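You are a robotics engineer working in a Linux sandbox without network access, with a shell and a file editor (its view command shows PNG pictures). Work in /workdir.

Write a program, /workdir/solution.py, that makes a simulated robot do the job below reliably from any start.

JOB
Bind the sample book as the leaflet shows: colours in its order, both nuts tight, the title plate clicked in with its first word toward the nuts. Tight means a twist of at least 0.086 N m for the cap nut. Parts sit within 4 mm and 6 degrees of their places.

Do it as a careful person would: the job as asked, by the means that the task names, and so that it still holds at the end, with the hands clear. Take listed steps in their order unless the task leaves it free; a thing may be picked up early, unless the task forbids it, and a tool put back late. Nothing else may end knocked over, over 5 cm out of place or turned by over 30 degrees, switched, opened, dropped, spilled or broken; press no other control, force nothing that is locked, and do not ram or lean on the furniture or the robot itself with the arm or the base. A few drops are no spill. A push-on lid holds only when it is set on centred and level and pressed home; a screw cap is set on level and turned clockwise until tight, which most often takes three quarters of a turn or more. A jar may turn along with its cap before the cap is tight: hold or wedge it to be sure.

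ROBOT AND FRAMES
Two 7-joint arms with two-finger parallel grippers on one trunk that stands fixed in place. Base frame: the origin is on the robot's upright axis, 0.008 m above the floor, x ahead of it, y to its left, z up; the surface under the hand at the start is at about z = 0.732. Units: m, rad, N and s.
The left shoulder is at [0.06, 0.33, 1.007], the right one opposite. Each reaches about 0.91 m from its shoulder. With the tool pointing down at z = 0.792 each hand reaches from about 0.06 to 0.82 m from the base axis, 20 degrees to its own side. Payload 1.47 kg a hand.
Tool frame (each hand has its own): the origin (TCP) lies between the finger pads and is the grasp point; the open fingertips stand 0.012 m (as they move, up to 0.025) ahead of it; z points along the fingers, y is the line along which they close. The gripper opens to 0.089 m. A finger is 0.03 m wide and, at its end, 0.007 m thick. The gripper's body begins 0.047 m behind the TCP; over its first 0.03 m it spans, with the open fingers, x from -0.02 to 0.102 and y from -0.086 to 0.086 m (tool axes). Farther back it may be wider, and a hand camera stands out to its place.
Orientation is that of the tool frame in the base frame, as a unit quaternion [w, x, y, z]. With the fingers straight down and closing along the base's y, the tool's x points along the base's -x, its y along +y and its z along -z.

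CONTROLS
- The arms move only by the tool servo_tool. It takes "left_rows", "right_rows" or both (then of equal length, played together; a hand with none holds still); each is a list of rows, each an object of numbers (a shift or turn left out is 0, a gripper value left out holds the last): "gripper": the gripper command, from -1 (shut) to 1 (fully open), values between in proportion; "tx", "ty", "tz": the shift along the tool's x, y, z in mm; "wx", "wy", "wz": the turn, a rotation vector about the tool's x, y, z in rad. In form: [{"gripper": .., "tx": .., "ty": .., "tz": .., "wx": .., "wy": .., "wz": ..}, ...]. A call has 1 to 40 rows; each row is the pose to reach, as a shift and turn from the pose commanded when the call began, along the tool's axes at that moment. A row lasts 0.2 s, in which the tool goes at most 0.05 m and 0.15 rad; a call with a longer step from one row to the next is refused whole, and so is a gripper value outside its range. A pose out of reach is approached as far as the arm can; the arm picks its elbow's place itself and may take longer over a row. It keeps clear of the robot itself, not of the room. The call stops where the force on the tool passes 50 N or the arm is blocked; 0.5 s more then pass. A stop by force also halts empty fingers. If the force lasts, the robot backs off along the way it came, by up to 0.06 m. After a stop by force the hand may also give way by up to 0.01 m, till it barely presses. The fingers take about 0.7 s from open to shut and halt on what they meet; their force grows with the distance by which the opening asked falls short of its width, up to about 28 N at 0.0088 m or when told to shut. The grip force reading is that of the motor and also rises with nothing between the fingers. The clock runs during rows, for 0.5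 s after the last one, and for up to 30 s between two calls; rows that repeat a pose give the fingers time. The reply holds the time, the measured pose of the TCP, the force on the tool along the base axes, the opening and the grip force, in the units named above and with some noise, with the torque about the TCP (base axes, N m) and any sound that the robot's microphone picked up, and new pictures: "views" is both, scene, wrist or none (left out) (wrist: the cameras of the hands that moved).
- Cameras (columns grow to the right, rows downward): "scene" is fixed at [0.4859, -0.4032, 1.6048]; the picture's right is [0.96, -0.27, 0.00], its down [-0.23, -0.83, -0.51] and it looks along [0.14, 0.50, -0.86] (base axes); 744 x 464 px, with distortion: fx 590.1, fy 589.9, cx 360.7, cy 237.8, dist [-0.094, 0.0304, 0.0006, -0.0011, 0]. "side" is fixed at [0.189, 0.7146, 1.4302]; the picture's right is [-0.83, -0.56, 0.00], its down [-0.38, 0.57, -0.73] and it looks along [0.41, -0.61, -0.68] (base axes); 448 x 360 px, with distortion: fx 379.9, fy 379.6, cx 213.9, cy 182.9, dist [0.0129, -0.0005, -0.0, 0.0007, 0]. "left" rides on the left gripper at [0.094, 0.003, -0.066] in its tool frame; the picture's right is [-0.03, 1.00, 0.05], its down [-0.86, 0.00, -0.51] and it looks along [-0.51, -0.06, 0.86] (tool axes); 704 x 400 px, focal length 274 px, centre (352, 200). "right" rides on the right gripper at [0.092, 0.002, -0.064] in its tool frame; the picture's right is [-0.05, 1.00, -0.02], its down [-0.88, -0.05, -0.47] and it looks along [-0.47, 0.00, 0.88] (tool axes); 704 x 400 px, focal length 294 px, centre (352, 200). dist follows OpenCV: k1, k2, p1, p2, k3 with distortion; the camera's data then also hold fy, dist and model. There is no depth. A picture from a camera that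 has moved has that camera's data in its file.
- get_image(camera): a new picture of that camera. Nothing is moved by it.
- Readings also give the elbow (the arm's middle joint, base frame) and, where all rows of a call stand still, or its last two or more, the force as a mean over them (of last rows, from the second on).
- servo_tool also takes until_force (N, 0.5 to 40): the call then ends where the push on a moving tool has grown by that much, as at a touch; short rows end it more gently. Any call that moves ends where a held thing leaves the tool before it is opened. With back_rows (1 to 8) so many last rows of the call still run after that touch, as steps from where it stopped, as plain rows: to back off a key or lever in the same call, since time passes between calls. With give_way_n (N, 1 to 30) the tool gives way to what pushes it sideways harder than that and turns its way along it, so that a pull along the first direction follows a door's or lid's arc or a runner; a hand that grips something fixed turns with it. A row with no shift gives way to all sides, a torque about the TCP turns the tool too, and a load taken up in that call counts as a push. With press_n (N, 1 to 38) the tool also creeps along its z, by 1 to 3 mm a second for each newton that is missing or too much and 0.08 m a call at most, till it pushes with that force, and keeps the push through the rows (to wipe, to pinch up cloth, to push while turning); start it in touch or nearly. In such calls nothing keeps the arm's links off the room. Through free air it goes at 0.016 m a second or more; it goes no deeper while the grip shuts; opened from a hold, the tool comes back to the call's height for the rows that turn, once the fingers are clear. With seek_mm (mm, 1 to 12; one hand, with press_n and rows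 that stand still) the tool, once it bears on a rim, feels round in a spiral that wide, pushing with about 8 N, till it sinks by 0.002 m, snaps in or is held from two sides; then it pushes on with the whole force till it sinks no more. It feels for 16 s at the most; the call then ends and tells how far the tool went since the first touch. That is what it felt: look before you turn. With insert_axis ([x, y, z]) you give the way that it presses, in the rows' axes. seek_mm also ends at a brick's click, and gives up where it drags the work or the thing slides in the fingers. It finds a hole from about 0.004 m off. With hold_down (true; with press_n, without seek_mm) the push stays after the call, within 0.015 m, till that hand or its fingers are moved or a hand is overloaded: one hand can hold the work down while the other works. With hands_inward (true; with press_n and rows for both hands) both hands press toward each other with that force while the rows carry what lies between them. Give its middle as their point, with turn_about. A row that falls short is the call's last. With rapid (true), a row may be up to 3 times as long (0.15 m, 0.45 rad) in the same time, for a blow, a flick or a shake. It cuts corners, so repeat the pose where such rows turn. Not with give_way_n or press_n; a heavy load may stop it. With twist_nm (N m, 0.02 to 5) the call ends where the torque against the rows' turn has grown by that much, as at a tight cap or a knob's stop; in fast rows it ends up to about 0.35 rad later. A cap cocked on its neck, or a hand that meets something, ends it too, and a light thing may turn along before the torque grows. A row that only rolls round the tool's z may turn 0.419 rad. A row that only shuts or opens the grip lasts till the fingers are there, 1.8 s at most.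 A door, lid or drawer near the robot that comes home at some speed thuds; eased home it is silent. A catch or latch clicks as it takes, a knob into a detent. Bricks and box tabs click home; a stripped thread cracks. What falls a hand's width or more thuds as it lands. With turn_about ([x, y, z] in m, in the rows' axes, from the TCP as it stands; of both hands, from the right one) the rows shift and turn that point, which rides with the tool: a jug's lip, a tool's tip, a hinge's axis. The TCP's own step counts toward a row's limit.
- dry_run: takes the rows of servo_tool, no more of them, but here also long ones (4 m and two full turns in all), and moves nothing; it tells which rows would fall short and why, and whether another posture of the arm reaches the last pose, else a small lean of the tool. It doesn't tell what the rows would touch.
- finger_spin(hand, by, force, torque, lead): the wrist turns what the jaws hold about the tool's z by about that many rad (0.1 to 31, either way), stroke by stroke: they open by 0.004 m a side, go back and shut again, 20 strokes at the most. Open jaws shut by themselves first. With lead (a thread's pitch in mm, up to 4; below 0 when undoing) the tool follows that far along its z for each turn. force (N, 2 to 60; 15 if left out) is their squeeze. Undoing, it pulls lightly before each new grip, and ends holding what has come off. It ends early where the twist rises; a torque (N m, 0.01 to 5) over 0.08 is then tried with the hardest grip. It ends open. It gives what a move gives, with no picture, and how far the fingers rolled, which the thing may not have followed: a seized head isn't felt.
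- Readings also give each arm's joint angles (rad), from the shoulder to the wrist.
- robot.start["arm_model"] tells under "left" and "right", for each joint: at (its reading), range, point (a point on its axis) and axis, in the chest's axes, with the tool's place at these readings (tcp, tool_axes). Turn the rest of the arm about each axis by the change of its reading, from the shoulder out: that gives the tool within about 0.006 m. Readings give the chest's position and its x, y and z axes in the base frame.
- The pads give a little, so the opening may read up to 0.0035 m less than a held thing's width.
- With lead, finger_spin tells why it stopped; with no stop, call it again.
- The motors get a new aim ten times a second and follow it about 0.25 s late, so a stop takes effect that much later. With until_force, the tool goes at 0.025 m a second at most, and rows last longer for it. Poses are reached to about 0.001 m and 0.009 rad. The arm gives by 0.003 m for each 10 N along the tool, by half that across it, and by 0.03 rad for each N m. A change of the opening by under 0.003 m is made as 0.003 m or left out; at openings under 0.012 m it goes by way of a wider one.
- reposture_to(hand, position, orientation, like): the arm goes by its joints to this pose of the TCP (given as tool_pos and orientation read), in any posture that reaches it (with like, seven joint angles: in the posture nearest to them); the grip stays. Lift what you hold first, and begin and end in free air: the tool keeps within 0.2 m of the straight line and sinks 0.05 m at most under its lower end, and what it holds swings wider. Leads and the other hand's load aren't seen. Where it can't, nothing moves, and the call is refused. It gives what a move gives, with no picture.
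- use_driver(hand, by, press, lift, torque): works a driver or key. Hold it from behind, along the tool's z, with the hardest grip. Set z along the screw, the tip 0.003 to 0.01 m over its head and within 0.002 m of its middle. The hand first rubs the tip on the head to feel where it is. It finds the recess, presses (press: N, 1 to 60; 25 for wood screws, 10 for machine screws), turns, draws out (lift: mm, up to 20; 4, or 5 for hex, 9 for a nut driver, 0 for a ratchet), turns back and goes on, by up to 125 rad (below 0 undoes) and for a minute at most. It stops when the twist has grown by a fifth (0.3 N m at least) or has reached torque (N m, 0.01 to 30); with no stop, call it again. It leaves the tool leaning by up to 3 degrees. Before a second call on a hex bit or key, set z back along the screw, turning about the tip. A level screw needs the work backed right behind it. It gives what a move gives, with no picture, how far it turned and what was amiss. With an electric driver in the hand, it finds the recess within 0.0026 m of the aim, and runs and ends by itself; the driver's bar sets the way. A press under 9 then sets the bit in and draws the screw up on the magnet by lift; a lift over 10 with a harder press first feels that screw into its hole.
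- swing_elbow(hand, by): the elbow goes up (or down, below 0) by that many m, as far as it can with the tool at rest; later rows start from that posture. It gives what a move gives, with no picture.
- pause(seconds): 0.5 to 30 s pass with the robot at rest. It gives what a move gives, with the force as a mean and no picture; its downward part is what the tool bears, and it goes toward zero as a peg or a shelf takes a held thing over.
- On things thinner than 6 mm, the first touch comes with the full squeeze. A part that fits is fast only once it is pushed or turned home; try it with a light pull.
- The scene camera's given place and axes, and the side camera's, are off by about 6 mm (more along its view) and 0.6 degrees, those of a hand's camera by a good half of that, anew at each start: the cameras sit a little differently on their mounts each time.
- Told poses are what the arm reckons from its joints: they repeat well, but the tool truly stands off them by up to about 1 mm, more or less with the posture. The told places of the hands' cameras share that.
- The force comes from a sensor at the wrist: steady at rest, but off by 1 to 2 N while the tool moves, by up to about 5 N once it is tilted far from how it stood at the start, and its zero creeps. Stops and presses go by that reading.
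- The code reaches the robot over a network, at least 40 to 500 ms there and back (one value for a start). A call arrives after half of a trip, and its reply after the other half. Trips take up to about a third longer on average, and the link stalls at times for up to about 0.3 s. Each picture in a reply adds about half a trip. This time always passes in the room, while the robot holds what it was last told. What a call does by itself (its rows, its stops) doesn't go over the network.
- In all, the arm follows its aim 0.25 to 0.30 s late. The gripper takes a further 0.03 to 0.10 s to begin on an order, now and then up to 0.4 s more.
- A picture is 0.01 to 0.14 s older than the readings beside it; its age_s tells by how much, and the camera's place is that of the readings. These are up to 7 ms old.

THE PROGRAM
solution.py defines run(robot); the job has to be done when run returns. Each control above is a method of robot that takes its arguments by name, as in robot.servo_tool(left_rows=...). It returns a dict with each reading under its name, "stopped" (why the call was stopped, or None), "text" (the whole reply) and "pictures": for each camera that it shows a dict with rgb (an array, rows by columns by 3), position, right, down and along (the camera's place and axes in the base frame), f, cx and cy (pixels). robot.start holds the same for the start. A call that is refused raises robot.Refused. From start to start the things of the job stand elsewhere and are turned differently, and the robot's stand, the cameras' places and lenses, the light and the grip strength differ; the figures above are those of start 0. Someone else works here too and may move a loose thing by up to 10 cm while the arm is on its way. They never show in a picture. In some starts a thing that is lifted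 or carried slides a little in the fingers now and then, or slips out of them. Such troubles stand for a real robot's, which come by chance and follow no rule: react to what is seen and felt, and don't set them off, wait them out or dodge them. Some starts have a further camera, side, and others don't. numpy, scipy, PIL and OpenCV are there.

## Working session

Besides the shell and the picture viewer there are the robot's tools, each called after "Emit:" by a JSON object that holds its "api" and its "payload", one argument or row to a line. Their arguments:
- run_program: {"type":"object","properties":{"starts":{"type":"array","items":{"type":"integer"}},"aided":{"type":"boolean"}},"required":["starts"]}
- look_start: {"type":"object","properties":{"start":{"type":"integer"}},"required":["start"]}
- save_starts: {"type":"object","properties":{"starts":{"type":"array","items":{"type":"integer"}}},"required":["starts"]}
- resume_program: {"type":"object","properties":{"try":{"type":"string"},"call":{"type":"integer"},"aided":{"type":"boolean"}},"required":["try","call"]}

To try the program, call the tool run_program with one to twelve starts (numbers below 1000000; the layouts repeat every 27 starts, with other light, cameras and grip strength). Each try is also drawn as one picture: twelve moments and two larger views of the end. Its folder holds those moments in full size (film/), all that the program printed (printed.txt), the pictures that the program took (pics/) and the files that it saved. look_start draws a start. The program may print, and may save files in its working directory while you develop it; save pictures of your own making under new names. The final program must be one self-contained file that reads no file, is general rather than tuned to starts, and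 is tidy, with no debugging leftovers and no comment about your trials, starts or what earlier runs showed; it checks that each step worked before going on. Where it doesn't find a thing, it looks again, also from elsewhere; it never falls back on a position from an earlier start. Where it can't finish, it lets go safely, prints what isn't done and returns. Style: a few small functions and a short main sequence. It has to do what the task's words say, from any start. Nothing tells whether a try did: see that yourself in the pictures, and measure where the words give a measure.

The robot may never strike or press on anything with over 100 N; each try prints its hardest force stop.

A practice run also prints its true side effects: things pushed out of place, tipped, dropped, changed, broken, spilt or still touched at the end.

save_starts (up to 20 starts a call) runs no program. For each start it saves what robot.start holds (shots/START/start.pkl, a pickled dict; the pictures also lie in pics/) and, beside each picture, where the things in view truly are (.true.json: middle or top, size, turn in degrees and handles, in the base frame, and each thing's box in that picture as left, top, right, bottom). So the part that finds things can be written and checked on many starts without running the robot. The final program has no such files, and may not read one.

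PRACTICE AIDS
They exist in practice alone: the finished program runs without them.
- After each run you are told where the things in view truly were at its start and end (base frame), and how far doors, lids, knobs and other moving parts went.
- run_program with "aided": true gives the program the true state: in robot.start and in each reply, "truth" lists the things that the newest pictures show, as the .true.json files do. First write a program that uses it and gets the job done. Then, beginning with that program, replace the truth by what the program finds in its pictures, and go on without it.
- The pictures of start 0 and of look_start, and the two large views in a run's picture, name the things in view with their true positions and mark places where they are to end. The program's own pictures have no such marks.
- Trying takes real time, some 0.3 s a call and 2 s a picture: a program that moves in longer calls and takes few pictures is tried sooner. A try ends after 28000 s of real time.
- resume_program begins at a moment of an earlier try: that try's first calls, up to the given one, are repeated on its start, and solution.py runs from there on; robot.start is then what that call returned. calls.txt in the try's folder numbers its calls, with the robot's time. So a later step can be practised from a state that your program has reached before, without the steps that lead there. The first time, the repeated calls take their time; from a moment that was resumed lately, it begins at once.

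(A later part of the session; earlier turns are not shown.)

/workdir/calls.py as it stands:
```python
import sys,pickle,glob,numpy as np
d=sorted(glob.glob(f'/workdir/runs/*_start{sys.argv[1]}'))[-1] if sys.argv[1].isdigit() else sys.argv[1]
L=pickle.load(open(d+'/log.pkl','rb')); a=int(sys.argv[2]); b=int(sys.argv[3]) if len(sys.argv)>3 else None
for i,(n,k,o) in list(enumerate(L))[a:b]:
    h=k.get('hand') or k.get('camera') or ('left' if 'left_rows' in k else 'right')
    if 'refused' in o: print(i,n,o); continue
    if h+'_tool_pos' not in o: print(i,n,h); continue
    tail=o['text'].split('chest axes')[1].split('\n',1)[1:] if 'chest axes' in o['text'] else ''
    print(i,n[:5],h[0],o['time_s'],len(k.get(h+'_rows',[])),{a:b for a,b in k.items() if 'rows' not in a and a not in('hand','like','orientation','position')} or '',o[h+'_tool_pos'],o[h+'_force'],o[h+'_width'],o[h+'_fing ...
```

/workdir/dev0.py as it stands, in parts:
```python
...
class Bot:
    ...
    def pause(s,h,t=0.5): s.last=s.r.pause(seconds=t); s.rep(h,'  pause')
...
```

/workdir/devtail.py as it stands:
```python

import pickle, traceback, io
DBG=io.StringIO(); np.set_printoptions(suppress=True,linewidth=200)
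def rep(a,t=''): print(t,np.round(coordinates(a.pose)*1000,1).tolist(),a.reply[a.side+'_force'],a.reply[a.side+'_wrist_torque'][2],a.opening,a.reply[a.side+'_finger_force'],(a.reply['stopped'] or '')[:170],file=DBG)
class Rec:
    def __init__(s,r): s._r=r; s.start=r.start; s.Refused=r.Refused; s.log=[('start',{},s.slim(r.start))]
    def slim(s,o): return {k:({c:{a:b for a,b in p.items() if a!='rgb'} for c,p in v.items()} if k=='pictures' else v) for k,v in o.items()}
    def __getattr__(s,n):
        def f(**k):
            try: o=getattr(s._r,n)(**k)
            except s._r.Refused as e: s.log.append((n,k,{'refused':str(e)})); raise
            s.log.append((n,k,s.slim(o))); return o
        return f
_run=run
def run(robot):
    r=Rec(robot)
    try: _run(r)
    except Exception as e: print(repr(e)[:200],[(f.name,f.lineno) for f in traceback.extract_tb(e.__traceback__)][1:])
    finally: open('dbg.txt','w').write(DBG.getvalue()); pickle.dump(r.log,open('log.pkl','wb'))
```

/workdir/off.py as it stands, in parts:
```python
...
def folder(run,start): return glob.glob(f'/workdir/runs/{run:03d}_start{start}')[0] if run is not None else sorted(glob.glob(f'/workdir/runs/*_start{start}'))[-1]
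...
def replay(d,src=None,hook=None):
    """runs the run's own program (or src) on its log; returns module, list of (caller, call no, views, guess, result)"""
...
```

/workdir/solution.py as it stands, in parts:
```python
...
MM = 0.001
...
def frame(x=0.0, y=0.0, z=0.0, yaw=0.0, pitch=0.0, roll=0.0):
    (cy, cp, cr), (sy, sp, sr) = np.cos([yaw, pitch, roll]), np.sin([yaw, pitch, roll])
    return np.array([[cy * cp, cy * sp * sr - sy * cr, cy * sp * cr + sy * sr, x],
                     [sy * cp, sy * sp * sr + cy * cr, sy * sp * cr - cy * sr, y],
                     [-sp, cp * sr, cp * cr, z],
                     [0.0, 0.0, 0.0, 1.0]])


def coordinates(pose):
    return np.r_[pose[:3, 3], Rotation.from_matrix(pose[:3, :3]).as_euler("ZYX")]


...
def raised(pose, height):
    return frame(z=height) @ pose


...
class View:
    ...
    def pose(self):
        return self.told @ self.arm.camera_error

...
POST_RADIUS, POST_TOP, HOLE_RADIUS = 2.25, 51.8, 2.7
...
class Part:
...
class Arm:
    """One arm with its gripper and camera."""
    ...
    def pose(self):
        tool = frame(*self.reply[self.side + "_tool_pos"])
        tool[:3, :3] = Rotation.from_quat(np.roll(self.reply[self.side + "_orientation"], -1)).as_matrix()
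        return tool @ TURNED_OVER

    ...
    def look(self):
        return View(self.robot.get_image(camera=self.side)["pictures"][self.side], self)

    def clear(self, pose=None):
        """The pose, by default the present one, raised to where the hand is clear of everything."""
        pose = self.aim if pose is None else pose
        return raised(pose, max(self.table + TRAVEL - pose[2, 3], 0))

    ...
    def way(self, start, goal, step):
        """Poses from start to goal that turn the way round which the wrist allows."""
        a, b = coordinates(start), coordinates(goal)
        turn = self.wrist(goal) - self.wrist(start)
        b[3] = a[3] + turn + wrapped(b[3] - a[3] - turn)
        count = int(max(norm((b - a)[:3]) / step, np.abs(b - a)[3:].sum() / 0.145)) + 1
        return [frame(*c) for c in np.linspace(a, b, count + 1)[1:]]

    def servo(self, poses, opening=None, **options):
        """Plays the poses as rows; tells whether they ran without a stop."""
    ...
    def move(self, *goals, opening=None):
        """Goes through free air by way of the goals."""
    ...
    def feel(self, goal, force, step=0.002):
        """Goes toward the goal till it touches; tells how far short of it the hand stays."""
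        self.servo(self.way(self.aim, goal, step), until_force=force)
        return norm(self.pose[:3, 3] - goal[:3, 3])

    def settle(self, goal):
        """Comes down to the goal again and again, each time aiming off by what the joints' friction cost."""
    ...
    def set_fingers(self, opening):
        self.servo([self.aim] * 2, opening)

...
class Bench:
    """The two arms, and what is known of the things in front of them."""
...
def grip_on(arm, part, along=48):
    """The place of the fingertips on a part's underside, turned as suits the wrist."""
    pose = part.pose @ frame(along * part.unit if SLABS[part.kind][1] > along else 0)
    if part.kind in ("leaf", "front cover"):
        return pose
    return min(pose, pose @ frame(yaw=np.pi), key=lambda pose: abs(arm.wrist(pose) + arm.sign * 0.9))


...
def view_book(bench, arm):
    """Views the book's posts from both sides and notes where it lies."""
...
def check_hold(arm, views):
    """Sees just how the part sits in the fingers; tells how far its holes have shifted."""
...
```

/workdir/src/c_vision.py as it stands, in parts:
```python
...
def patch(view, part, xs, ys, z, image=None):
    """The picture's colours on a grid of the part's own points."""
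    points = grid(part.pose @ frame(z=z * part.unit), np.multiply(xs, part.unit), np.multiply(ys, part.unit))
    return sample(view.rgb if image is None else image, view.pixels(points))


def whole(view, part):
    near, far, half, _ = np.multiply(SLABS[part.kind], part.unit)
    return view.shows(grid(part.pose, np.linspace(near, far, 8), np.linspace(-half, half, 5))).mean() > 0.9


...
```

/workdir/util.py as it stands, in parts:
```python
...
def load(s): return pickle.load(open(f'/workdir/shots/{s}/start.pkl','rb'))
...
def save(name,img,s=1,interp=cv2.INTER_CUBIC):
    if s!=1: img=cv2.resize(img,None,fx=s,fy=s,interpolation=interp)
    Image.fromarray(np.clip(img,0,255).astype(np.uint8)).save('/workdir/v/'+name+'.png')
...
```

```bash
cd /workdir && cat runs/014_start1/dbg.txt; python calls.py 1 -8; cat runs/014_start24/dbg.txt; python calls.py 24 32 46
```

```text
leaflet 0.86
calib left 0.7414 [-1.6 -2.6 -2.  -4.4 -2.  -5.2] 1.0083 0.89 [0.5803 0.079  0.7414]
  grasp [-48.    0.3 -22.7   5.2   0.6  -4.4] -0.0048 1.6 [0.4, -0.5, 1.5]
survey left [('le', 0.98), ('le', 0.98), ('le', 0.98), ('le', 0.97), ('le', 0.97), ('le', 0.97), ('le', 0.97), ('fr', 0.91)]
room 0.013191494999962475
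drag -0.030960253944220188 [  0.1  25.7  -0.2  -0.   -0.  -17. ] [2.3, -0.2, 12.0] None
drag [  0.1   4.9 -10.    0.    1.5  15.6] [-0.2, 0.0, -0.3] None
calib right 0.7414 [ 0.3 -2.3  3.3  0.5 -4.3 -6.7] 1.0103 0.87 [0.3898 0.0339 0.7414]
survey right [('br', 0.98), ('sp', 0.96), ('sp', 0.96), ('sp', 0.96), ('sp', 0.95), ('sp', 0.95), ('sp', 0.95), ('sp', 0.92)]
room 0.0053713337111481775
drag -0.0844561582350629 [ -1.6 -78.9  -0.4   0.    1.4  18.4] [4.3, 0.7, 11.8] None
drag [  1.1  -5.1 -10.1  -0.   -1.4 -18.4] [-0.1, -0.3, 0.1] None
found leaf 0 [0.6585 0.2547 0.7577] 75.7 0.97
  grasp [-48.9   0.2 -18.3  -1.    4.   -1.9] -0.0004 17.7 [-0.1, 0.1, -0.1]
  book [ 390.3  -19.   741.4 1569.4] 0.9
  held [-49.2  -0.  -18.1  -1.6   1.6  -1.5] 0.89
   settle [ 0.7  0.3  0.7 -5.5  4.  -4.2]
   settle [-0.3  0.1  0.6  0.1  4.1 -4.2]
  held [-49.6   0.1 -17.9   0.1  -0.1  -2.3] 0.73
  thread leaf 0.0011 [0.1, -0.4, 0.2] stopped in row 10 (left hand): the force on the tool changed by as much as was asked; the commanded pose now lies on the row's line, as far along as the tool got 175.1
found spacer None [ 0.5983 -0.2012  0.7581] 72.6 0.93
  grasp [   0.4    1.1  -18.2 3137.3    5.2   -3.7] -0.0 17.7 [0.2, -0.5, 0.1]
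  book [ 390.7  -19.   741.4 1571.2] 0.87
  held [   0.9    0.4  -18.4 3140.4   -0.9   -2.4] 0.66
   settle [-0.3  1.4 -1.2 -1.3 -2.3  1.9]
   settle [ 0.3  0.3  0.8 -5.5 -3.7  0.5]
   settle [-0.6 -0.3  0.   4.4 -0.9  6.1]
   settle [ 0.3  0.6 -0.2 -4.1 -2.3  1.9]
  held [   0.9    0.2  -18.1 3140.8   -1.2   -2.1] 0.83
  thread spacer 0.043 [0.0, -0.3, 0.2] stopped in row 2 (right hand): the force on the tool changed by as much as was asked; the commanded pose now lies on the row's line, as far along as the tool got 206.3
112 servo r 197.0 5  [0.3894, -0.0186, 0.8566] [0.0, -0.6, -0.1] 0.0524 16.6  
113 servo r 198.6 5  [0.389, -0.0183, 0.8163] [-0.2, -0.3, 0.3] 0.0524 16.5  
114 servo r 200.2 5  [0.3901, -0.0177, 0.8143] [-0.1, -0.3, 0.2] 0.0524 16.9  
115 servo r 201.9 5  [0.3907, -0.0186, 0.8151] [-0.1, -0.3, 0.1] 0.0524 16.1  
116 servo r 203.6 5  [0.3898, -0.0177, 0.8153] [0.0, -0.3, 0.4] 0.0524 16.7  
117 servo r 205.2 7 {'until_force': 4.0} [0.3902, -0.0174, 0.8109] [0.1, -0.5, 0.3] 0.0524 16.4 stopped in row 5 (right hand): the force on the tool changed 
118 get_image right
119 servo r 206.3 11 {'until_force': 4.0} [0.3904, -0.0173, 0.8106] [0.0, -0.3, 0.2] 0.0524 17.0 stopped in row 2 (right hand): the force on the tool changed 
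leaflet 0.87
calib left 0.75 [ 1.8  1.2 -7.5 -5.1 -1.8  4.2] 1.0269 0.9 [0.576  0.1367 0.75  ]
  grasp [-48.    0.3 -25.8  -4.8  -2.8  -3.5] -0.0055 1.2 [-0.9, 0.5, 4.4]
survey left [('le', 0.99), ('le', 0.99), ('le', 0.99), ('le', 0.98), ('le', 0.97), ('le', 0.97), ('le', 0.97), ('fr', 0.94)]
32 servo l 51.5 2  [0.3898, 0.0282, 0.7761] [-0.1, -0.1, 0.6] 0.064 0.0  
33 servo l 53.0 5  [0.3901, 0.0279, 0.8648] [0.0, -0.1, 0.1] 0.064 0.1  
34 servo l 56.6 14  [0.5996, 0.4005, 0.9596] [0.1, -0.1, 0.1] 0.0888 0.1  
35 get_image left
36 servo l 59.7 6  [0.5994, 0.2907, 0.9595] [0.1, 0.1, 0.1] 0.0888 0.0  
37 get_image left
38 servo l 62.7 6  [0.5998, 0.1803, 0.9594] [0.2, 0.1, 0.2] 0.0888 0.1  
39 get_image left
40 servo l 65.6 6  [0.5998, 0.0703, 0.9599] [-0.3, 0.2, 0.4] 0.0888 0.1  
41 get_image left
42 servo l 68.5 6  [0.5995, -0.0391, 0.96] [0.2, 0.1, 0.1] 0.0888 0.1  
43 get_image left
44 servo l 72.3 12  [0.5497, 0.3005, 0.9197] [0.0, -0.1, 0.0] 0.0888 0.0  
45 servo r 75.5 13  [0.3899, 0.0352, 0.8519] [0.3, -0.2, 0.0] 0.0888 0.0  
```

```bash
cd /workdir && head -5 runs/010_start1/dbg.txt; python calls.py runs/010_start1 20 32 200; python calls.py runs/014_start24 26 34 200;  python calls.py runs/014_start1 26 34 200; python calls.py runs/013_start1 21 30 200; head -c 1500 runs/011_start1/dbg.txt
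```

```text
leaflet 0.86
calib left 0.7414 [-1.3 -2.5 -3.3 -1.  -3.4 -4.2] 1.0136 0.88 [0.5804 0.0789 0.7414]
  grasp [-48.3  -1.3 -24.1   1.4  -1.2   2.5] -0.0199 [-0.8, -1.8, 2.7]
20 servo l 37.8 9  [0.4393, -0.0006, 0.9797] [0.1, -0.3, -0.1] 0.0888 0.0  
21 get_image left
22 servo l 40.4 9  [0.5839, 0.0754, 0.8558] [0.3, 0.0, -0.1] 0.0888 0.1  
23 get_image left
24 servo l 42.7 6  [0.5833, 0.0758, 0.7755] [-0.1, -0.4, -0.2] 0.062 0.2  
25 servo l 44.3 5 {'until_force': 4.0} [0.5831, 0.0758, 0.7637] [0.0, -0.1, 0.2] 0.062 0.0  
26 servo l 45.5 2  [0.5834, 0.0746, 0.7655] [-0.8, -1.8, 2.7] 0.034 21.1  
26 servo l 41.0 6  [0.5805, 0.1348, 0.7842] [-0.1, 0.1, 0.3] 0.062 0.1  
27 servo l 42.5 5 {'until_force': 4.0} [0.5806, 0.1351, 0.7717] [0.0, 0.0, 0.2] 0.062 0.1  
28 servo l 43.7 2  [0.5817, 0.1344, 0.7757] [-0.9, 0.5, 4.4] 0.0491 1.2  
29 servo l 45.4 6  [0.5806, 0.135, 0.8651] [0.2, 0.0, 0.1] 0.0488 0.0  
30 servo l 48.4 12  [0.3901, 0.0285, 0.7882] [0.1, 0.1, 0.5] 0.0488 0.1  
31 servo l 50.3 7 {'until_force': 4.0} [0.3898, 0.0282, 0.776] [0.1, 0.0, 0.2] 0.0488 0.1  
32 servo l 51.5 2  [0.3898, 0.0282, 0.7761] [-0.1, -0.1, 0.6] 0.064 0.0  
33 servo l 53.0 5  [0.3901, 0.0279, 0.8648] [0.0, -0.1, 0.1] 0.064 0.1  
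26 servo l 44.4 9  [0.5845, 0.0768, 0.8565] [-0.2, -0.3, 0.1] 0.0888 0.1  
27 get_image left
28 servo l 46.4 6  [0.5841, 0.0766, 0.7758] [0.1, 0.1, -0.2] 0.0608 0.1  
29 servo l 48.0 5 {'until_force': 4.0} [0.5843, 0.0762, 0.7632] [0.0, 0.0, -0.7] 0.0608 0.1  
30 servo l 49.2 2  [0.5848, 0.0761, 0.7642] [0.4, -0.5, 1.5] 0.0488 1.6  
31 servo l 51.0 6  [0.5844, 0.0763, 0.8566] [-0.1, 0.0, -0.8] 0.0484 0.9  
32 servo l 54.0 12  [0.39, 0.0292, 0.7767] [0.2, -0.1, -0.7] 0.0484 1.6  
33 servo l 56.0 7 {'until_force': 4.0} [0.3901, 0.029, 0.7648] [-0.1, 0.0, -0.4] 0.0484 1.6  
21 get_image left
22 servo l 40.5 9  [0.5836, 0.0758, 0.8566] [-0.3, 0.0, -0.1] 0.0888 0.1  
23 get_image left
24 servo l 42.9 6  [0.5834, 0.0762, 0.7755] [0.2, -0.2, -0.2] 0.0608 0.1  
25 servo l 44.5 5 {'until_force': 4.0} [0.5836, 0.0762, 0.7635] [0.0, -0.4, -0.1] 0.0608 0.1  
26 servo l 45.7 2  [0.5836, 0.0762, 0.7637] [-0.1, -0.2, 0.3] 0.0524 1.2  
27 servo l 47.5 6  [0.5835, 0.0764, 0.8566] [-0.3, 0.0, -1.0] 0.0524 1.1  
28 servo l 50.5 12  [0.3892, 0.0294, 0.7751] [-0.2, 0.0, -0.1] 0.052 0.0  heard: thud
29 servo l 52.8 7 {'until_force': 4.0} [0.39, 0.0294, 0.7671] [0.3, 0.1, 0.4] 0.052 0.1 stopped in row 7 (left hand): the force on the tool changed  stopped in row 7 (left hand): the force on the tool changed by as much as was asked; the commanded pose now lies on the row's line, as far along as the tool got
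touch [583.4, 75.7, 761.5, 2477.2, -0.7, -1.9] [0.1, 0.1, 0.1] 0.062 0.2 stopped in row 17 (left hand): the force on the tool changed by as muc
 [583.0, 75.7, 763.9, 2477.2, -1.3, -3.8] [-0.1, -0.3, -0.5] 0.062 0.0 
0.056 [583.0, 75.7, 764.0, 2477.2, -1.3, -3.8] [-0.2, -0.4, -0.5] 0.056 0.1 
0.052 [583.0, 75.7, 764.1, 2477.2, -1.3, -3.8] [0.0, -0.3, -0.2] 0.0528 1.4 
0.047 [583.3, 75.6, 764.8, 2477.2, -1.3, -3.8] [-1.3, 0.1, 2.0] 0.0472 2.3 
0.04 [583.6, 75.3, 765.2, 2477.2, 1.2, -2.5] [-0.9, -0.1, 2.6] 0.042 5.1 
0.0 [583.8, 75.2, 766.2, 2477.2, 1.2, -2.5] [-0.4, 0.5, 2.9] 0.0308 24.3 
 [583.7, 75.5, 762.7, 2477.2, 1.2, -2.5] [-0.2, -0.4, -0.4] 0.062 0.0 
0.056 [583.7, 75.5, 762.8, 2477.2, 1.2, -2.5] [-0.2, -0.4, -0.2] 0.056 0.6 
0.052 [584.0, 75.3, 763.2, 2477.2, 1.2, -2.5] [-0.5, -0.7, 1.1] 0.0528 1.8 
0.047 [583.7, 74.9, 764.2, 2477.9, 4.4, 0.6] [0.1, -1.9, 2.6] 0.0476 2.6 
0.04 [583.6, 76.1, 764.8, 2479.8, 1.9, -0.6] [-1.5, -0.4, 4.9] 0.0416 6.3 
0.0 [584.8, 76.1, 765.8, 2481.6, 1.9, -0.6] [-1.7, 0.8, 5.0] 0.0312 25.1 
 [583.3, 76.1, 801.4, 2481.6, 1.9, -0.6] [0.1, -0.4, -0.8] 0.0308 23.2 
```

```bash
cd /workdir && ls runs/011_start1/pics runs/011_start1/film; cat shots/1/pics/000_scene.true.json | python -c "
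import json,sys
t=json.load(sys.stdin)
print([k for k in t]); print([x for x in t['things'] if 'cover' in x['name']])"; python - <<'E'
import glob
from off import *
fs=sorted(glob.glob('runs/011_start1/pics/*left.png'))[-2:]
save('a',tile([np.array(Image.open(f).convert('RGB'))[60:340,180:530] for f in fs],2),1.6)
E
```

```text
runs/011_start1/film:
00_0s.png
01_5s.png
02_12s.png
03_18s.png
04_24s.png
05_29s.png
06_40s.png
07_47s.png
08_52s.png
09_58s.png
10_64s.png
11_64s.png

runs/011_start1/pics:
038_left.json
038_left.png
043_left.json
043_left.png
048_left.json
048_left.png
052_left.json
052_left.png
055_left.json
055_left.png
['time_s', 'things']
[{'name': 'back cover', 'centre': [0.58, 0.079, 0.767], 'size': [0.128, 0.054, 0.053], 'yaw': 142.0, 'tilt': 0, 'foot_top_z': [0.741, 0.793], 'box': [366, 223, 397, 260]}, {'name': 'front cover', 'centre': [0.766, 0.248, 0.761], 'size': [0.128, 0.054, 0.006], 'yaw': -106.0, 'tilt': 0, 'foot_top_z': [0.758, 0.764], 'box': [273, 237, 319, 261]}]
```

View /workdir/v/a.png

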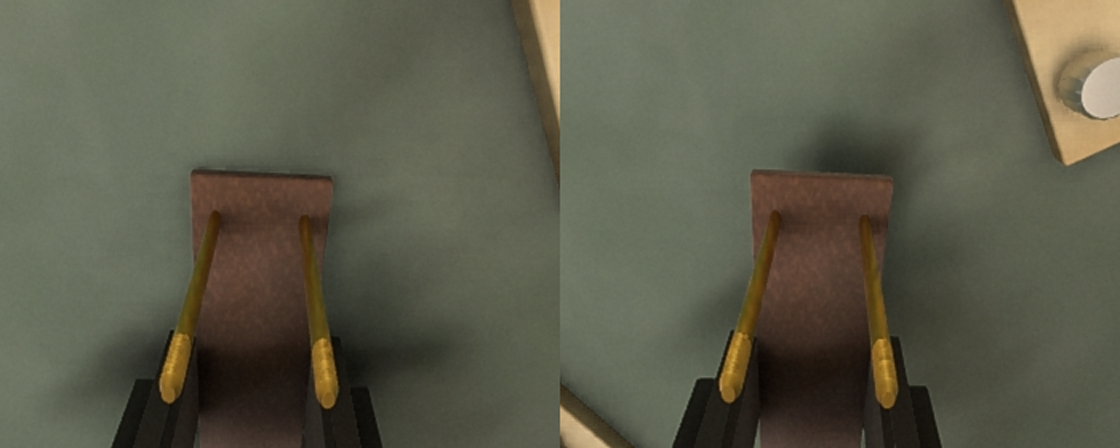

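```bash
cd /workdir && cat > t2.py <<'E'

def run(robot):
    a = Arm(robot, "right"); a.table=0.7414
    top=a.aim
    def trial(dx,dy,f):
        nonlocal top
        g=frame(dx*MM,dy*MM)@top
        a.move(raised(g,0.006),g); rep(a,f'over {dx} {dy}')
        a.feel(raised(g,-0.012),f,0.0015); rep(a,f'  f={f}')
        ok=not a.reply['stopped']
        if ok: top=raised(a.pose,top[2,3]-a.pose[2,3])
        a.servo(a.way(a.aim,raised(a.aim,top[2,3]-a.aim[2,3]),0.003))
        return ok
    for dx,dy in ((0,0),(1,0),(-1,0),(0,-1),(0,1),(1.5,0),(-1.5,0),(0,-1.5),(0,1.5),(2,0),(0,-2)):
        for f in (4,8,15,25):
            if trial(dx,dy,f): break
    for dx,dy in ((2.5,0),(-1.5,2)):
        g=frame(dx*MM,dy*MM)@top
        a.move(raised(g,0.006),g); rep(a,f'over {dx} {dy}')
        a.servo([a.aim]*3,press_n=6.0,seek_mm=4); rep(a,'seek'); print(a.reply['time_s'],a.reply['text'][-300:],file=DBG)
        a.aim=a.pose; top=raised(a.pose,top[2,3]-a.pose[2,3])
        a.servo(a.way(a.aim,raised(top,0.005),0.003)); rep(a,'up'); a.aim=a.pose
    a.look()
E
cat src/*.py t2.py devtail.py > solution.py
```

```text
(no output)
```

Emit:
{"api": "resume_program", "payload": {
  "try": "014_start1",
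  "call": 116
}}

```text
start 1: the program ran to its end; ended at 338 s after 73 calls; force stops 0; side effects: book spacer is still touched; book spine board was pushed out of place; picture: runs/015_start1/film.png
truly, at the start (base frame, m): back cover middle [0.58, 0.079, 0.767], turned 142.0 degrees; green sample leaf middle [0.684, 0.254, 0.761], turned 75.0 degrees; spacer middle [0.701, -0.055, 0.76], turned -81.0 degrees; red sample leaf middle [0.548, 0.443, 0.761], turned 61.0 degrees; spacer middle [0.699, -0.103, 0.76], turned -100.0 degrees; blue sample leaf middle [0.708, 0.418, 0.761], turned -93.0 degrees; spacer middle [0.696, -0.147, 0.76], turned -101.0 degrees; yellow sample leaf middle [0.603, 0.263, 0.761], turned -112.0 degrees; spacer middle [0.681, -0.202, 0.76], turned -107.0 degrees; purple sample leaf middle [0.625, 0.429, 0.761], turned 70.0 degrees; spacer middle [0.785, -0.061, 0.76], turned -96.0 degrees; orange sample leaf middle [0.781, 0.409, 0.761], turned -98.0 degrees; spacer middle [0.781, -0.106, 0.76], turned -65.0 degrees; black sample leaf middle [0.53, 0.273, 0.761], turned 62.0 degrees; spacer middle [0.771, -0.156, 0.76], turned 95.0 degrees; front cover middle [0.766, 0.248, 0.761], turned -106.0 degrees
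truly, at the end (base frame, m): back cover middle [0.394, 0.042, 0.767], turned 91.0 degrees; green sample leaf middle [0.393, 0.041, 0.747], turned 91.0 degrees; spacer middle [0.619, -0.055, 0.76], turned -81.0 degrees; red sample leaf middle [0.522, 0.443, 0.761], turned 61.0 degrees; spacer middle [0.616, -0.102, 0.76], turned -100.0 degrees; blue sample leaf middle [0.682, 0.418, 0.761], turned -93.0 degrees; spacer middle [0.613, -0.147, 0.76], turned -101.0 degrees; yellow sample leaf middle [0.578, 0.263, 0.761], turned -112.0 degrees; spacer middle [0.395, -0.025, 0.81], turned -89.0 degrees; purple sample leaf middle [0.6, 0.429, 0.761], turned 70.0 degrees; spacer middle [0.703, -0.061, 0.76], turned -96.0 degrees; orange sample leaf middle [0.755, 0.41, 0.761], turned -98.0 degrees; spacer middle [0.699, -0.106, 0.76], turned -65.0 degrees; black sample leaf middle [0.505, 0.272, 0.761], turned 62.0 degrees; spacer middle [0.689, -0.155, 0.76], turned 95.0 degrees; front cover middle [0.741, 0.248, 0.761], turned -106.0 degrees
```

```bash
cd /workdir && cut -c1-125 runs/015*/dbg.txt | grep -v "^over" ; grep -A3 ^seek runs/015*/dbg.txt | tail -8; cat > t2.py <<'E'

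def run(robot):
    a = Arm(robot, "left"); a.table=0.7414
    cover=Part("back cover",frame(0.5803,0.079,0.7414,np.radians(142))@frame(-0.0532),0.00101)
    tips=grip_on(a,cover,0.0001)
    g=raised(tips,0.010+0.024)
    a.move(a.clear(g),opening=0.055); a.move(g); rep(a)
    for o in (0.042,0.037,0.033,0.029):
        a.set_fingers(o); rep(a,o)
    a.look()
    a.move(raised(g,0.05)); rep(a); a.look()
    a.move(raised(g,0.05)@frame(yaw=0.8)); a.move(raised(g,0.05)); robot.pause(seconds=3); rep(a); a.look()
    a.feel(g,4); rep(a); a.set_fingers(0.055); a.move(a.clear()); a.look()
E
cat src/*.py t2.py devtail.py > solution.py
```

```text
  f=4 [390.0, -17.9, 802.7, -1565.1, 1.4, -4.2] [0.0, -0.4, 0.1] 0.01 0.0524 16.6 
  f=4 [391.2, -17.9, 810.4, -1565.1, 1.4, -4.2] [0.3, -0.5, 0.5] 0.01 0.0524 16.9 stopped in row 6 (right hand): the force on
  f=8 [391.4, -17.9, 803.2, -1565.1, 1.4, -4.2] [0.2, -0.1, 0.4] 0.0 0.0524 16.4 
  f=4 [390.6, -17.7, 803.4, -1565.1, 1.4, -4.2] [-0.1, -0.6, 0.4] 0.0 0.0524 17.3 
  f=4 [390.9, -18.5, 803.4, -1565.1, 1.4, -4.2] [-0.1, -0.4, 0.4] 0.01 0.0524 16.8 
  f=4 [391.2, -17.3, 810.6, -1565.1, 1.4, -4.2] [0.1, 0.1, 0.1] 0.0 0.0524 16.1 stopped in row 6 (right hand): the force on t
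  f=8 [390.9, -17.7, 803.4, -1565.1, 1.4, -4.2] [0.0, -0.4, 0.2] 0.0 0.0524 16.9 
  f=4 [391.8, -18.0, 810.9, -1565.1, 1.4, -4.2] [0.2, -0.6, 0.2] 0.0 0.0524 16.8 stopped in row 6 (right hand): the force on 
  f=8 [392.5, -18.0, 807.3, -1565.1, 1.4, -4.2] [-0.1, -1.1, 2.0] -0.01 0.052 16.6 stopped in row 9 (right hand): the force o
  f=15 [392.8, -17.7, 803.0, -1565.1, 1.4, -4.2] [0.2, -0.5, 0.2] 0.02 0.052 16.8 
  f=4 [391.7, -17.1, 809.6, -1565.1, 1.4, -4.2] [0.1, -0.6, 0.3] 0.01 0.052 16.6 stopped in row 7 (right hand): the force on 
  f=8 [391.6, -18.1, 803.1, -1565.1, 1.4, -4.2] [0.2, -0.4, 0.4] 0.01 0.052 16.2 
  f=4 [391.6, -19.8, 809.7, -1565.1, 1.4, -4.2] [0.2, -0.4, 0.1] 0.01 0.052 17.1 stopped in row 6 (right hand): the force on 
  f=8 [391.8, -19.6, 807.9, -1565.1, 1.4, -4.2] [-0.1, -0.6, 1.3] 0.01 0.052 16.2 stopped in row 9 (right hand): the force on
  f=15 [391.1, -20.2, 802.8, -1565.1, 1.4, -4.2] [-1.6, -3.0, 8.6] 0.04 0.052 16.8 
  f=4 [390.3, -18.3, 806.9, -1565.1, 1.4, -4.2] [0.0, 0.0, 0.2] 0.0 0.052 16.7 stopped in row 9 (right hand): the force on th
  f=8 [390.9, -19.1, 805.9, -1565.1, 1.4, -4.2] [-0.4, -0.8, 1.7] 0.01 0.052 16.6 stopped in row 9 (right hand): the force on
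  f=15 [391.5, -18.8, 804.5, -1565.1, 1.4, -4.2] [-0.3, -1.5, 4.0] 0.03 0.052 16.6 
  f=4 [393.3, -18.6, 806.2, -1565.1, 1.4, -4.2] [0.1, -0.4, 0.6] 0.02 0.052 16.3 stopped in row 9 (right hand): the force on 
  f=8 [394.4, -18.8, 804.1, -1565.1, 1.4, -4.2] [-0.1, -1.0, 3.2] 0.01 0.052 16.4 
  f=4 [394.6, -20.6, 806.0, -1565.1, 1.4, -4.2] [0.1, -0.5, 0.3] 0.0 0.052 16.5 stopped in row 9 (right hand): the force on t
  f=8 [395.0, -21.5, 804.3, -1565.1, 1.4, -4.2] [0.2, -0.3, 0.6] 0.0 0.052 16.3 
seek [396.5, -24.5, 796.8, -1565.1, 2.8, -2.8] [0.2, -0.3, 0.2] 0.0 0.052 15.7 stopped in row 3 (right hand): it sank and bea
323.7 7]
the right tool went since the first touch: [-0.0012, -0.0027, -0.0076]
chest position: [0.0, 0.0001, 1.007]
chest axes: [[1.0, 0.0, 0.0], [0.0, 1.0, 0.0], [0.0, 0.0, 1.0]]
stopped in row 3 (right hand): it sank and bears again, or is held from two sides; the commanded pose is now the measured one
up [396.3, -24.6, 821.0, -1565.1, 2.8, 0.0] [0.1, -0.1, 0.2] 0.0 0.052 16.1 
seek [394.9, -22.8, 767.4, -1554.0, 10.2, -29.6] [-0.7, -0.8, 2.3] 0.03 0.052 16.4 stopped in row 3 (right hand): it sank and
333.5 7]
the right tool went since the first touch: [-0.0007, -0.0008, -0.0347]
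chest position: [0.0, 0.0001, 1.007]
chest axes: [[1.0, 0.0, 0.0], [0.0, 1.0, 0.0], [0.0, 0.0, 1.0]]
stopped in row 3 (right hand): it sank and bears again, or is held from two sides; the commanded pose is now the measured one
up [394.3, -23.0, 820.3, -1554.0, 10.1, -26.8] [0.0, -0.3, 0.0] 0.0 0.052 16.5 
323.7 7]
the right tool went since the first touch: [-0.0012, -0.0027, -0.0076]
chest position: [0.0, 0.0001, 1.007]
--
seek [394.9, -22.8, 767.4, -1554.0, 10.2, -29.6] [-0.7, -0.8, 2.3] 0.03 0.052 16.4 stopped in row 3 (right hand): it sank and bears again, or is held from two sides; the commanded pose is now the measured one
333.5 7]
the right tool went since the first touch: [-0.0007, -0.0008, -0.0347]
chest position: [0.0, 0.0001, 1.007]
```

Emit:
{"api": "resume_program", "payload": {
  "try": "014_start1",
  "call": 26
}}

```text
start 1: the program ran to its end; ended at 71 s after 17 calls; force stops 0; side effects: none; picture: runs/016_start1/film.png
truly, at the start (base frame, m): back cover middle [0.58, 0.079, 0.767], turned 142.0 degrees; green sample leaf middle [0.684, 0.254, 0.761], turned 75.0 degrees; spacer middle [0.701, -0.055, 0.76], turned -81.0 degrees; red sample leaf middle [0.548, 0.443, 0.761], turned 61.0 degrees; spacer middle [0.699, -0.103, 0.76], turned -100.0 degrees; blue sample leaf middle [0.708, 0.418, 0.761], turned -93.0 degrees; spacer middle [0.696, -0.147, 0.76], turned -101.0 degrees; yellow sample leaf middle [0.603, 0.263, 0.761], turned -112.0 degrees; spacer middle [0.681, -0.202, 0.76], turned -107.0 degrees; purple sample leaf middle [0.625, 0.429, 0.761], turned 70.0 degrees; spacer middle [0.785, -0.061, 0.76], turned -96.0 degrees; orange sample leaf middle [0.781, 0.409, 0.761], turned -98.0 degrees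; spacer middle [0.781, -0.106, 0.76], turned -65.0 degrees; black sample leaf middle [0.53, 0.273, 0.761], turned 62.0 degrees; spacer middle [0.771, -0.156, 0.76], turned 95.0 degrees; front cover middle [0.766, 0.248, 0.761], turned -106.0 degrees
truly, at the end (base frame, m): back cover middle [0.581, 0.079, 0.767], turned 142.0 degrees; green sample leaf middle [0.684, 0.254, 0.761], turned 75.0 degrees; spacer middle [0.701, -0.055, 0.76], turned -81.0 degrees; red sample leaf middle [0.548, 0.443, 0.761], turned 61.0 degrees; spacer middle [0.699, -0.103, 0.76], turned -100.0 degrees; blue sample leaf middle [0.708, 0.418, 0.761], turned -93.0 degrees; spacer middle [0.696, -0.147, 0.76], turned -101.0 degrees; yellow sample leaf middle [0.603, 0.263, 0.761], turned -112.0 degrees; spacer middle [0.681, -0.202, 0.76], turned -107.0 degrees; purple sample leaf middle [0.625, 0.429, 0.761], turned 70.0 degrees; spacer middle [0.785, -0.061, 0.76], turned -96.0 degrees; orange sample leaf middle [0.781, 0.409, 0.761], turned -98.0 degrees; spacer middle [0.781, -0.106, 0.76], turned -65.0 degrees; black sample leaf middle [0.53, 0.273, 0.761], turned 62.0 degrees; spacer middle [0.771, -0.156, 0.76], turned 95.0 degrees; front cover middle [0.766, 0.248, 0.761], turned -106.0 degrees
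```

```bash
cd /workdir && cut -c1-125 runs/016*/dbg.txt; python - <<'E'
import glob
from off import *
fs=sorted(glob.glob('runs/016_start1/pics/*left.png'))[-4:]
save('a',tile([np.array(Image.open(f).convert('RGB'))[:,130:580] for f in fs],4),0.7)
E
```

```text
 [621.7, 46.6, 774.9, 2477.9, 0.7, 1.9] [-0.1, -0.2, -0.6] 0.0 0.0548 0.1 
0.042 [621.7, 46.6, 774.9, 2477.9, 0.7, 1.9] [-0.2, -0.2, -0.4] 0.0 0.042 0.0 
0.037 [622.1, 46.3, 775.3, 2477.9, 0.7, 1.9] [0.1, -0.4, 0.4] 0.0 0.0372 1.0 
0.033 [621.9, 46.3, 775.5, 2477.9, 0.7, 1.9] [-0.2, 0.0, 0.5] 0.0 0.0344 1.7 
0.029 [621.9, 46.3, 775.8, 2477.9, 1.3, 3.8] [-0.1, 0.0, 0.5] 0.0 0.0308 4.3 
 [622.8, 46.5, 824.9, 2477.9, 2.5, 1.2] [0.2, -0.2, -0.8] 0.01 0.0308 4.4 
 [622.3, 46.2, 824.8, 2481.6, 1.9, -0.6] [-0.3, -0.1, -0.7] 0.01 0.0308 3.8 
 [622.7, 46.5, 775.7, 2481.6, 1.9, -0.6] [0.2, -0.5, 1.0] 0.01 0.0308 4.6 
```

View /workdir/v/a.png

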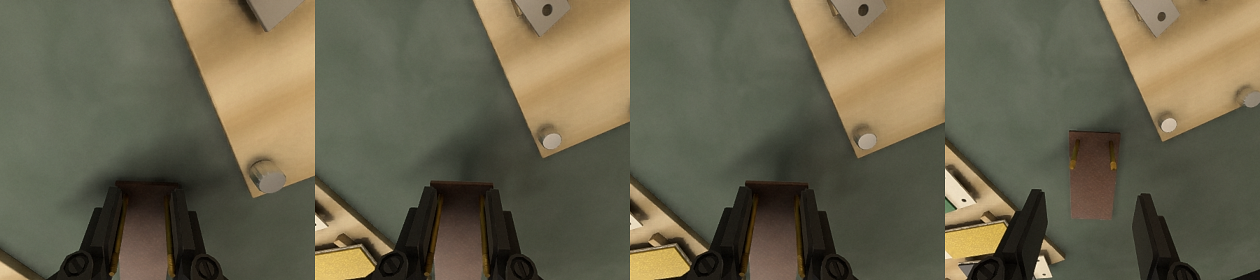

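```bash
cd /workdir && python - <<'E'
from off import *
S,F=replay(folder(14,1))
ims=[]
seen=[]
for n,i,vs,g,o in F:
    if 'survey' in n and o.quality>0.9 and o.kind in('leaf','front cover') and S.whole(vs[0],o):
        im=S.patch(vs[0],o,np.arange(-20,125,0.5),np.arange(-42,42,0.5),0)*255
        im=np.ascontiguousarray(im.astype(np.uint8))
        for x in range(0,120,10): cv2.circle(im,((x+20)*2,84),1,(0,255,255),-1)
        ims.append(im)
print(len(ims)); save('a',tile(ims[:16],4))
E
```

```text
trouble the spacer did not go over the posts
18
```

View /workdir/v/a.png

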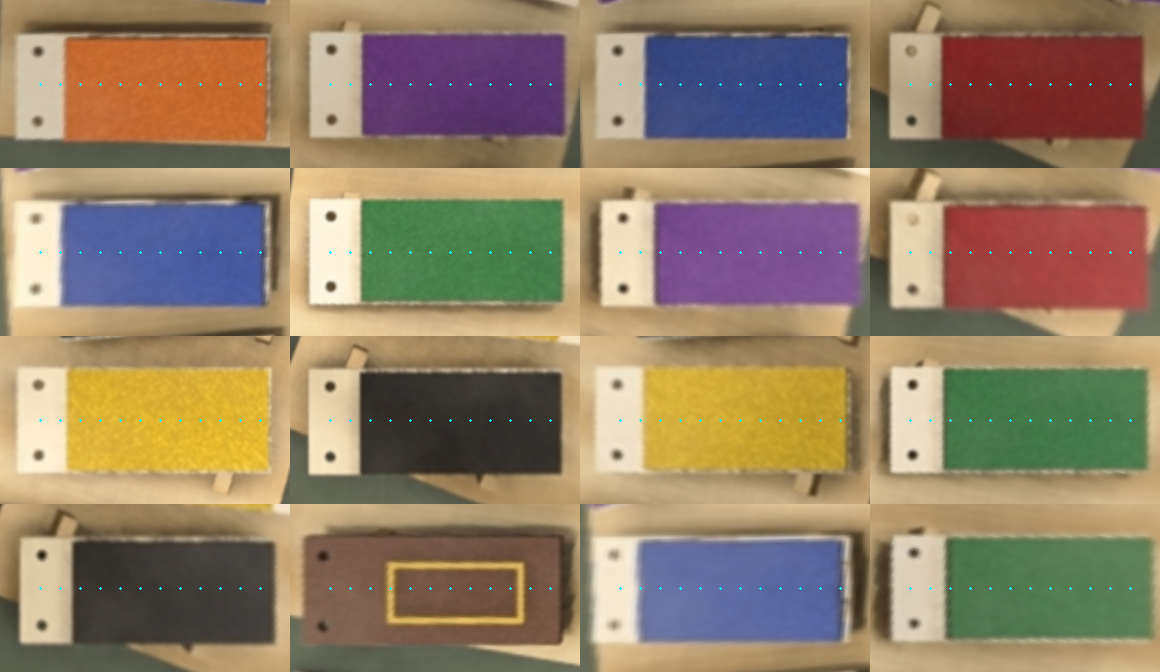

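```bash
cd /workdir && python calls.py runs/014_start1 84 100 | cut -c1-110; cat > t2.py <<'E'

def circling(start, depth, radius=0.0013):
    angles = np.arange(1, 25) * np.pi / 4
    return [frame(radius * np.cos(a), radius * np.sin(a), -depth * a / angles[-1]) @ start for a in angles]

def run(robot):
    left, right = Arm(robot, "left"), Arm(robot, "right"); left.table=right.table=0.7414
    left.camera_error=frame(*np.array([-1.6,-2.6,-2.,-4.4,-2.,-5.2])/1000); right.camera_error=frame(*np.array([0.3,-2.3,3.3,0.5,-4.3,-6.7])/1000)
    bench=Bench(left,right,0.001009,Part("back cover",frame(0.3903,-0.019,0.7414,1.5694),0.001009))
    def trials(a):
      a.set_fingers(0.0); rep(a,'grip')
      for dx,dy in ((1,0),(0,-1),(-1.5,0),(0,1.5),(0,-1.5),(2,0),(0,2),(-1.8,-1.8)):
        check_hold(a, view_book(bench, a))
        goal = frame(dx*MM,dy*MM)@bench.book.pose @ inv(a.held.pose)
        a.move(a.clear(goal))
        a.settle(raised(goal, POST_TOP * bench.unit + 0.003))
        low=raised(a.aim,-0.010); h0=a.held.pose
        s=a.feel(low,2.5,0.0015); s2=None
        if s>0.002:
            a.servo(circling(a.aim,0.003)+a.way(raised(a.aim,-0.003),low,0.001),until_force=7.0); s2=round((a.pose[2,3]-low[2,3])*1000,1)
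        f=a.reply[a.side+'_force']
        check_hold(a,[a.look()])
        print('T',dx,dy,round(s*1000,1),s2,f,np.round(coordinates(inv(h0)@a.held.pose)*1000,1),round(a.held.quality,2),file=DBG)
        a.servo(a.way(a.aim,raised(a.aim,0.015),0.003))
    a=left if left.reply['left_finger_force']>5 else right
    a.held=Part("leaf",frame(-0.0489,0,-0.0183),0.001009) if a is left else Part("spacer",frame(0.0009,0,-0.0183,np.pi),0.001009)
    if a is right: bench.book.layers=('leaf',)
    trials(a)
E
cat src/*.py t2.py devtail.py > solution.py
```

```text
84 servo l 155.8 6  [0.6572, 0.2512, 0.7881] [-0.1, -0.1, -0.5] 0.06 0.0  
85 servo l 157.5 5 {'until_force': 4.0} [0.6576, 0.2512, 0.7759] [-0.1, 0.1, -0.3] 0.06 0.0  
86 servo l 158.7 2  [0.6578, 0.2511, 0.7762] [-0.1, 0.1, -0.1] 0.052 17.7  
87 servo l 160.3 5  [0.6576, 0.2512, 0.8559] [0.4, 0.0, -0.1] 0.052 17.6  
88 servo l 163.1 11  [0.4653, 0.0201, 0.8552] [0.1, -0.2, -0.3] 0.052 17.8  
89 get_image left
90 servo l 165.2 7  [0.3157, 0.0202, 0.8558] [0.0, -0.2, -0.8] 0.052 18.0  
91 get_image left
92 servo l 166.8 4  [0.391, 0.0297, 0.8554] [0.1, -0.2, -0.9] 0.052 17.8  
93 servo l 168.4 5  [0.3905, 0.0294, 0.8142] [0.0, 0.1, -0.3] 0.052 18.2  
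94 servo l 170.0 5  [0.3903, 0.0304, 0.8143] [0.1, -0.1, -0.4] 0.052 18.6  
95 servo l 172.1 7 {'until_force': 4.0} [0.3911, 0.0305, 0.8044] [-0.1, -0.4, -1.0] 0.052 17.5  
96 get_image left
97 servo l 175.1 10 {'until_force': 4.0} [0.3911, 0.0305, 0.7672] [0.1, -0.4, 0.2] 0.052 17.3 stopped in row 1
98 servo l 176.3 2  [0.3911, 0.0305, 0.7672] [-0.1, -0.3, 0.2] 0.0612 0.0  
99 servo l 177.9 5  [0.3905, 0.0304, 0.8564] [-0.3, 0.1, -0.4] 0.0612 0.1  
```

Emit:
{"api": "resume_program", "payload": {
  "try": "014_start1",
  "call": 87
}}

```text
start 1: the program ran to its end; ended at 227 s after 46 calls; force stops 0; side effects: book leaf green is still touched; book spine board was pushed out of place; picture: runs/017_start1/film.png
truly, at the start (base frame, m): back cover middle [0.58, 0.079, 0.767], turned 142.0 degrees; green sample leaf middle [0.684, 0.254, 0.761], turned 75.0 degrees; spacer middle [0.701, -0.055, 0.76], turned -81.0 degrees; red sample leaf middle [0.548, 0.443, 0.761], turned 61.0 degrees; spacer middle [0.699, -0.103, 0.76], turned -100.0 degrees; blue sample leaf middle [0.708, 0.418, 0.761], turned -93.0 degrees; spacer middle [0.696, -0.147, 0.76], turned -101.0 degrees; yellow sample leaf middle [0.603, 0.263, 0.761], turned -112.0 degrees; spacer middle [0.681, -0.202, 0.76], turned -107.0 degrees; purple sample leaf middle [0.625, 0.429, 0.761], turned 70.0 degrees; spacer middle [0.785, -0.061, 0.76], turned -96.0 degrees; orange sample leaf middle [0.781, 0.409, 0.761], turned -98.0 degrees; spacer middle [0.781, -0.106, 0.76], turned -65.0 degrees; black sample leaf middle [0.53, 0.273, 0.761], turned 62.0 degrees; spacer middle [0.771, -0.156, 0.76], turned 95.0 degrees; front cover middle [0.766, 0.248, 0.761],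 turned -106.0 degrees
truly, at the end (base frame, m): back cover middle [0.391, 0.034, 0.767], turned 89.0 degrees; green sample leaf middle [0.317, 0.024, 0.837], turned 90.0 degrees; spacer middle [0.619, -0.055, 0.76], turned -81.0 degrees; red sample leaf middle [0.522, 0.443, 0.761], turned 61.0 degrees; spacer middle [0.616, -0.102, 0.76], turned -100.0 degrees; blue sample leaf middle [0.682, 0.418, 0.761], turned -93.0 degrees; spacer middle [0.613, -0.147, 0.76], turned -101.0 degrees; yellow sample leaf middle [0.578, 0.263, 0.761], turned -112.0 degrees; spacer middle [0.599, -0.201, 0.76], turned -107.0 degrees; purple sample leaf middle [0.6, 0.429, 0.761], turned 70.0 degrees; spacer middle [0.703, -0.061, 0.76], turned -96.0 degrees; orange sample leaf middle [0.755, 0.41, 0.761], turned -98.0 degrees; spacer middle [0.699, -0.106, 0.76], turned -65.0 degrees; black sample leaf middle [0.505, 0.272, 0.761], turned 62.0 degrees; spacer middle [0.689, -0.155, 0.76], turned 95.0 degrees; front cover middle [0.741, 0.248, 0.761], turned -106.0 degrees
Trouble('the leaf has slipped in the fingers') [('run', 833), ('trials', 818), ('check_hold', 778)]
```

Emit:
{"api": "resume_program", "payload": {
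  "try": "014_start1",
  "call": 116
}}

```text
start 1: the program ran to its end; ended at 333 s after 83 calls; force stops 0; side effects: book spacer is still touched; book spine board was pushed out of place; picture: runs/018_start1/film.png
truly, at the start (base frame, m): back cover middle [0.58, 0.079, 0.767], turned 142.0 degrees; green sample leaf middle [0.684, 0.254, 0.761], turned 75.0 degrees; spacer middle [0.701, -0.055, 0.76], turned -81.0 degrees; red sample leaf middle [0.548, 0.443, 0.761], turned 61.0 degrees; spacer middle [0.699, -0.103, 0.76], turned -100.0 degrees; blue sample leaf middle [0.708, 0.418, 0.761], turned -93.0 degrees; spacer middle [0.696, -0.147, 0.76], turned -101.0 degrees; yellow sample leaf middle [0.603, 0.263, 0.761], turned -112.0 degrees; spacer middle [0.681, -0.202, 0.76], turned -107.0 degrees; purple sample leaf middle [0.625, 0.429, 0.761], turned 70.0 degrees; spacer middle [0.785, -0.061, 0.76], turned -96.0 degrees; orange sample leaf middle [0.781, 0.409, 0.761], turned -98.0 degrees; spacer middle [0.781, -0.106, 0.76], turned -65.0 degrees; black sample leaf middle [0.53, 0.273, 0.761], turned 62.0 degrees; spacer middle [0.771, -0.156, 0.76], turned 95.0 degrees; front cover middle [0.766, 0.248, 0.761], turned -106.0 degrees
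truly, at the end (base frame, m): back cover middle [0.392, 0.041, 0.767], turned 90.0 degrees; green sample leaf middle [0.391, 0.039, 0.747], turned 90.0 degrees; spacer middle [0.619, -0.055, 0.76], turned -81.0 degrees; red sample leaf middle [0.522, 0.443, 0.761], turned 61.0 degrees; spacer middle [0.616, -0.102, 0.76], turned -100.0 degrees; blue sample leaf middle [0.682, 0.418, 0.761], turned -93.0 degrees; spacer middle [0.613, -0.147, 0.76], turned -101.0 degrees; yellow sample leaf middle [0.578, 0.263, 0.761], turned -112.0 degrees; spacer middle [0.318, -0.057, 0.841], turned -89.0 degrees; purple sample leaf middle [0.6, 0.429, 0.761], turned 70.0 degrees; spacer middle [0.703, -0.061, 0.76], turned -96.0 degrees; orange sample leaf middle [0.755, 0.41, 0.761], turned -98.0 degrees; spacer middle [0.699, -0.106, 0.76], turned -65.0 degrees; black sample leaf middle [0.505, 0.272, 0.761], turned 62.0 degrees; spacer middle [0.689, -0.155, 0.76], turned 95.0 degrees; front cover middle [0.741, 0.248, 0.761], turned -106.0 degrees
Trouble('the book is not where it was') [('run', 833), ('trials', 818), ('view_book', 768)]
```

```bash
cd /workdir && grep -h -E "^(T|grip)" runs/017*/dbg.txt runs/018*/dbg.txt
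```

```text
grip [657.8, 251.2, 855.9, 1322.6, -4.0, 1.9] [0.5, 0.0, -0.2] 0.0 0.052 27.9 
T 1 0 5.1 0.2 [-0.1, -0.2, -1.1] [-0.6 -0.1  0.2 -0.1 -2.2 -0.1] 0.82
T 0 -1 5.2 0.6 [-0.2, -0.4, -0.4] [-0.3 -0.2  0.1 -2.5 -0.3  0.3] 0.86
T -1.5 0 1.4 None [-0.8, 0.6, 2.8] [ 0.9  0.1  1.5  0.8 19.1  1.6] 0.72
T 0 1.5 0.4 None [-0.1, 0.0, -0.4] [-0.2  0.2  0.3 -5.  11.1 -0.6] 0.74
grip [389.8, -17.8, 815.5, -1565.1, 1.4, -4.2] [0.1, -0.4, 0.1] 0.01 0.0524 27.8 
T 1 0 5.6 0.9 [0.3, -0.6, 0.2] [-0.1 -0.  -0.4  0.  -2.8 -0.2] 0.72
T 0 -1 1.0 None [0.0, -0.3, 0.2] [-0.2  0.2 -0.1 -0.6 -2.6 -1.2] 0.71
T -1.5 0 6.0 0.4 [-0.5, -0.7, -0.1] [-0.1  0.   0.1 -0.2 -2.1 -0.4] 0.71
T 0 1.5 5.9 0.1 [0.1, -0.4, 0.1] [-0.1  0.2  0.  -0.7 -3.  -0.9] 0.72
T 0 -1.5 0.6 None [0.0, -0.1, 0.3] [-0.1  0.   0.2 -0.8 -1.5 -1.2] 0.71
T 2 0 6.0 0.2 [0.2, -0.3, 0.1] [-0.2 -0.1  0.1  0.4 -1.7  0.7] 0.73
T 0 2 6.1 0.8 [0.0, -0.6, 0.3] [-0.   0.3 -0.2 -1.3 -3.2 -1.6] 0.71
```

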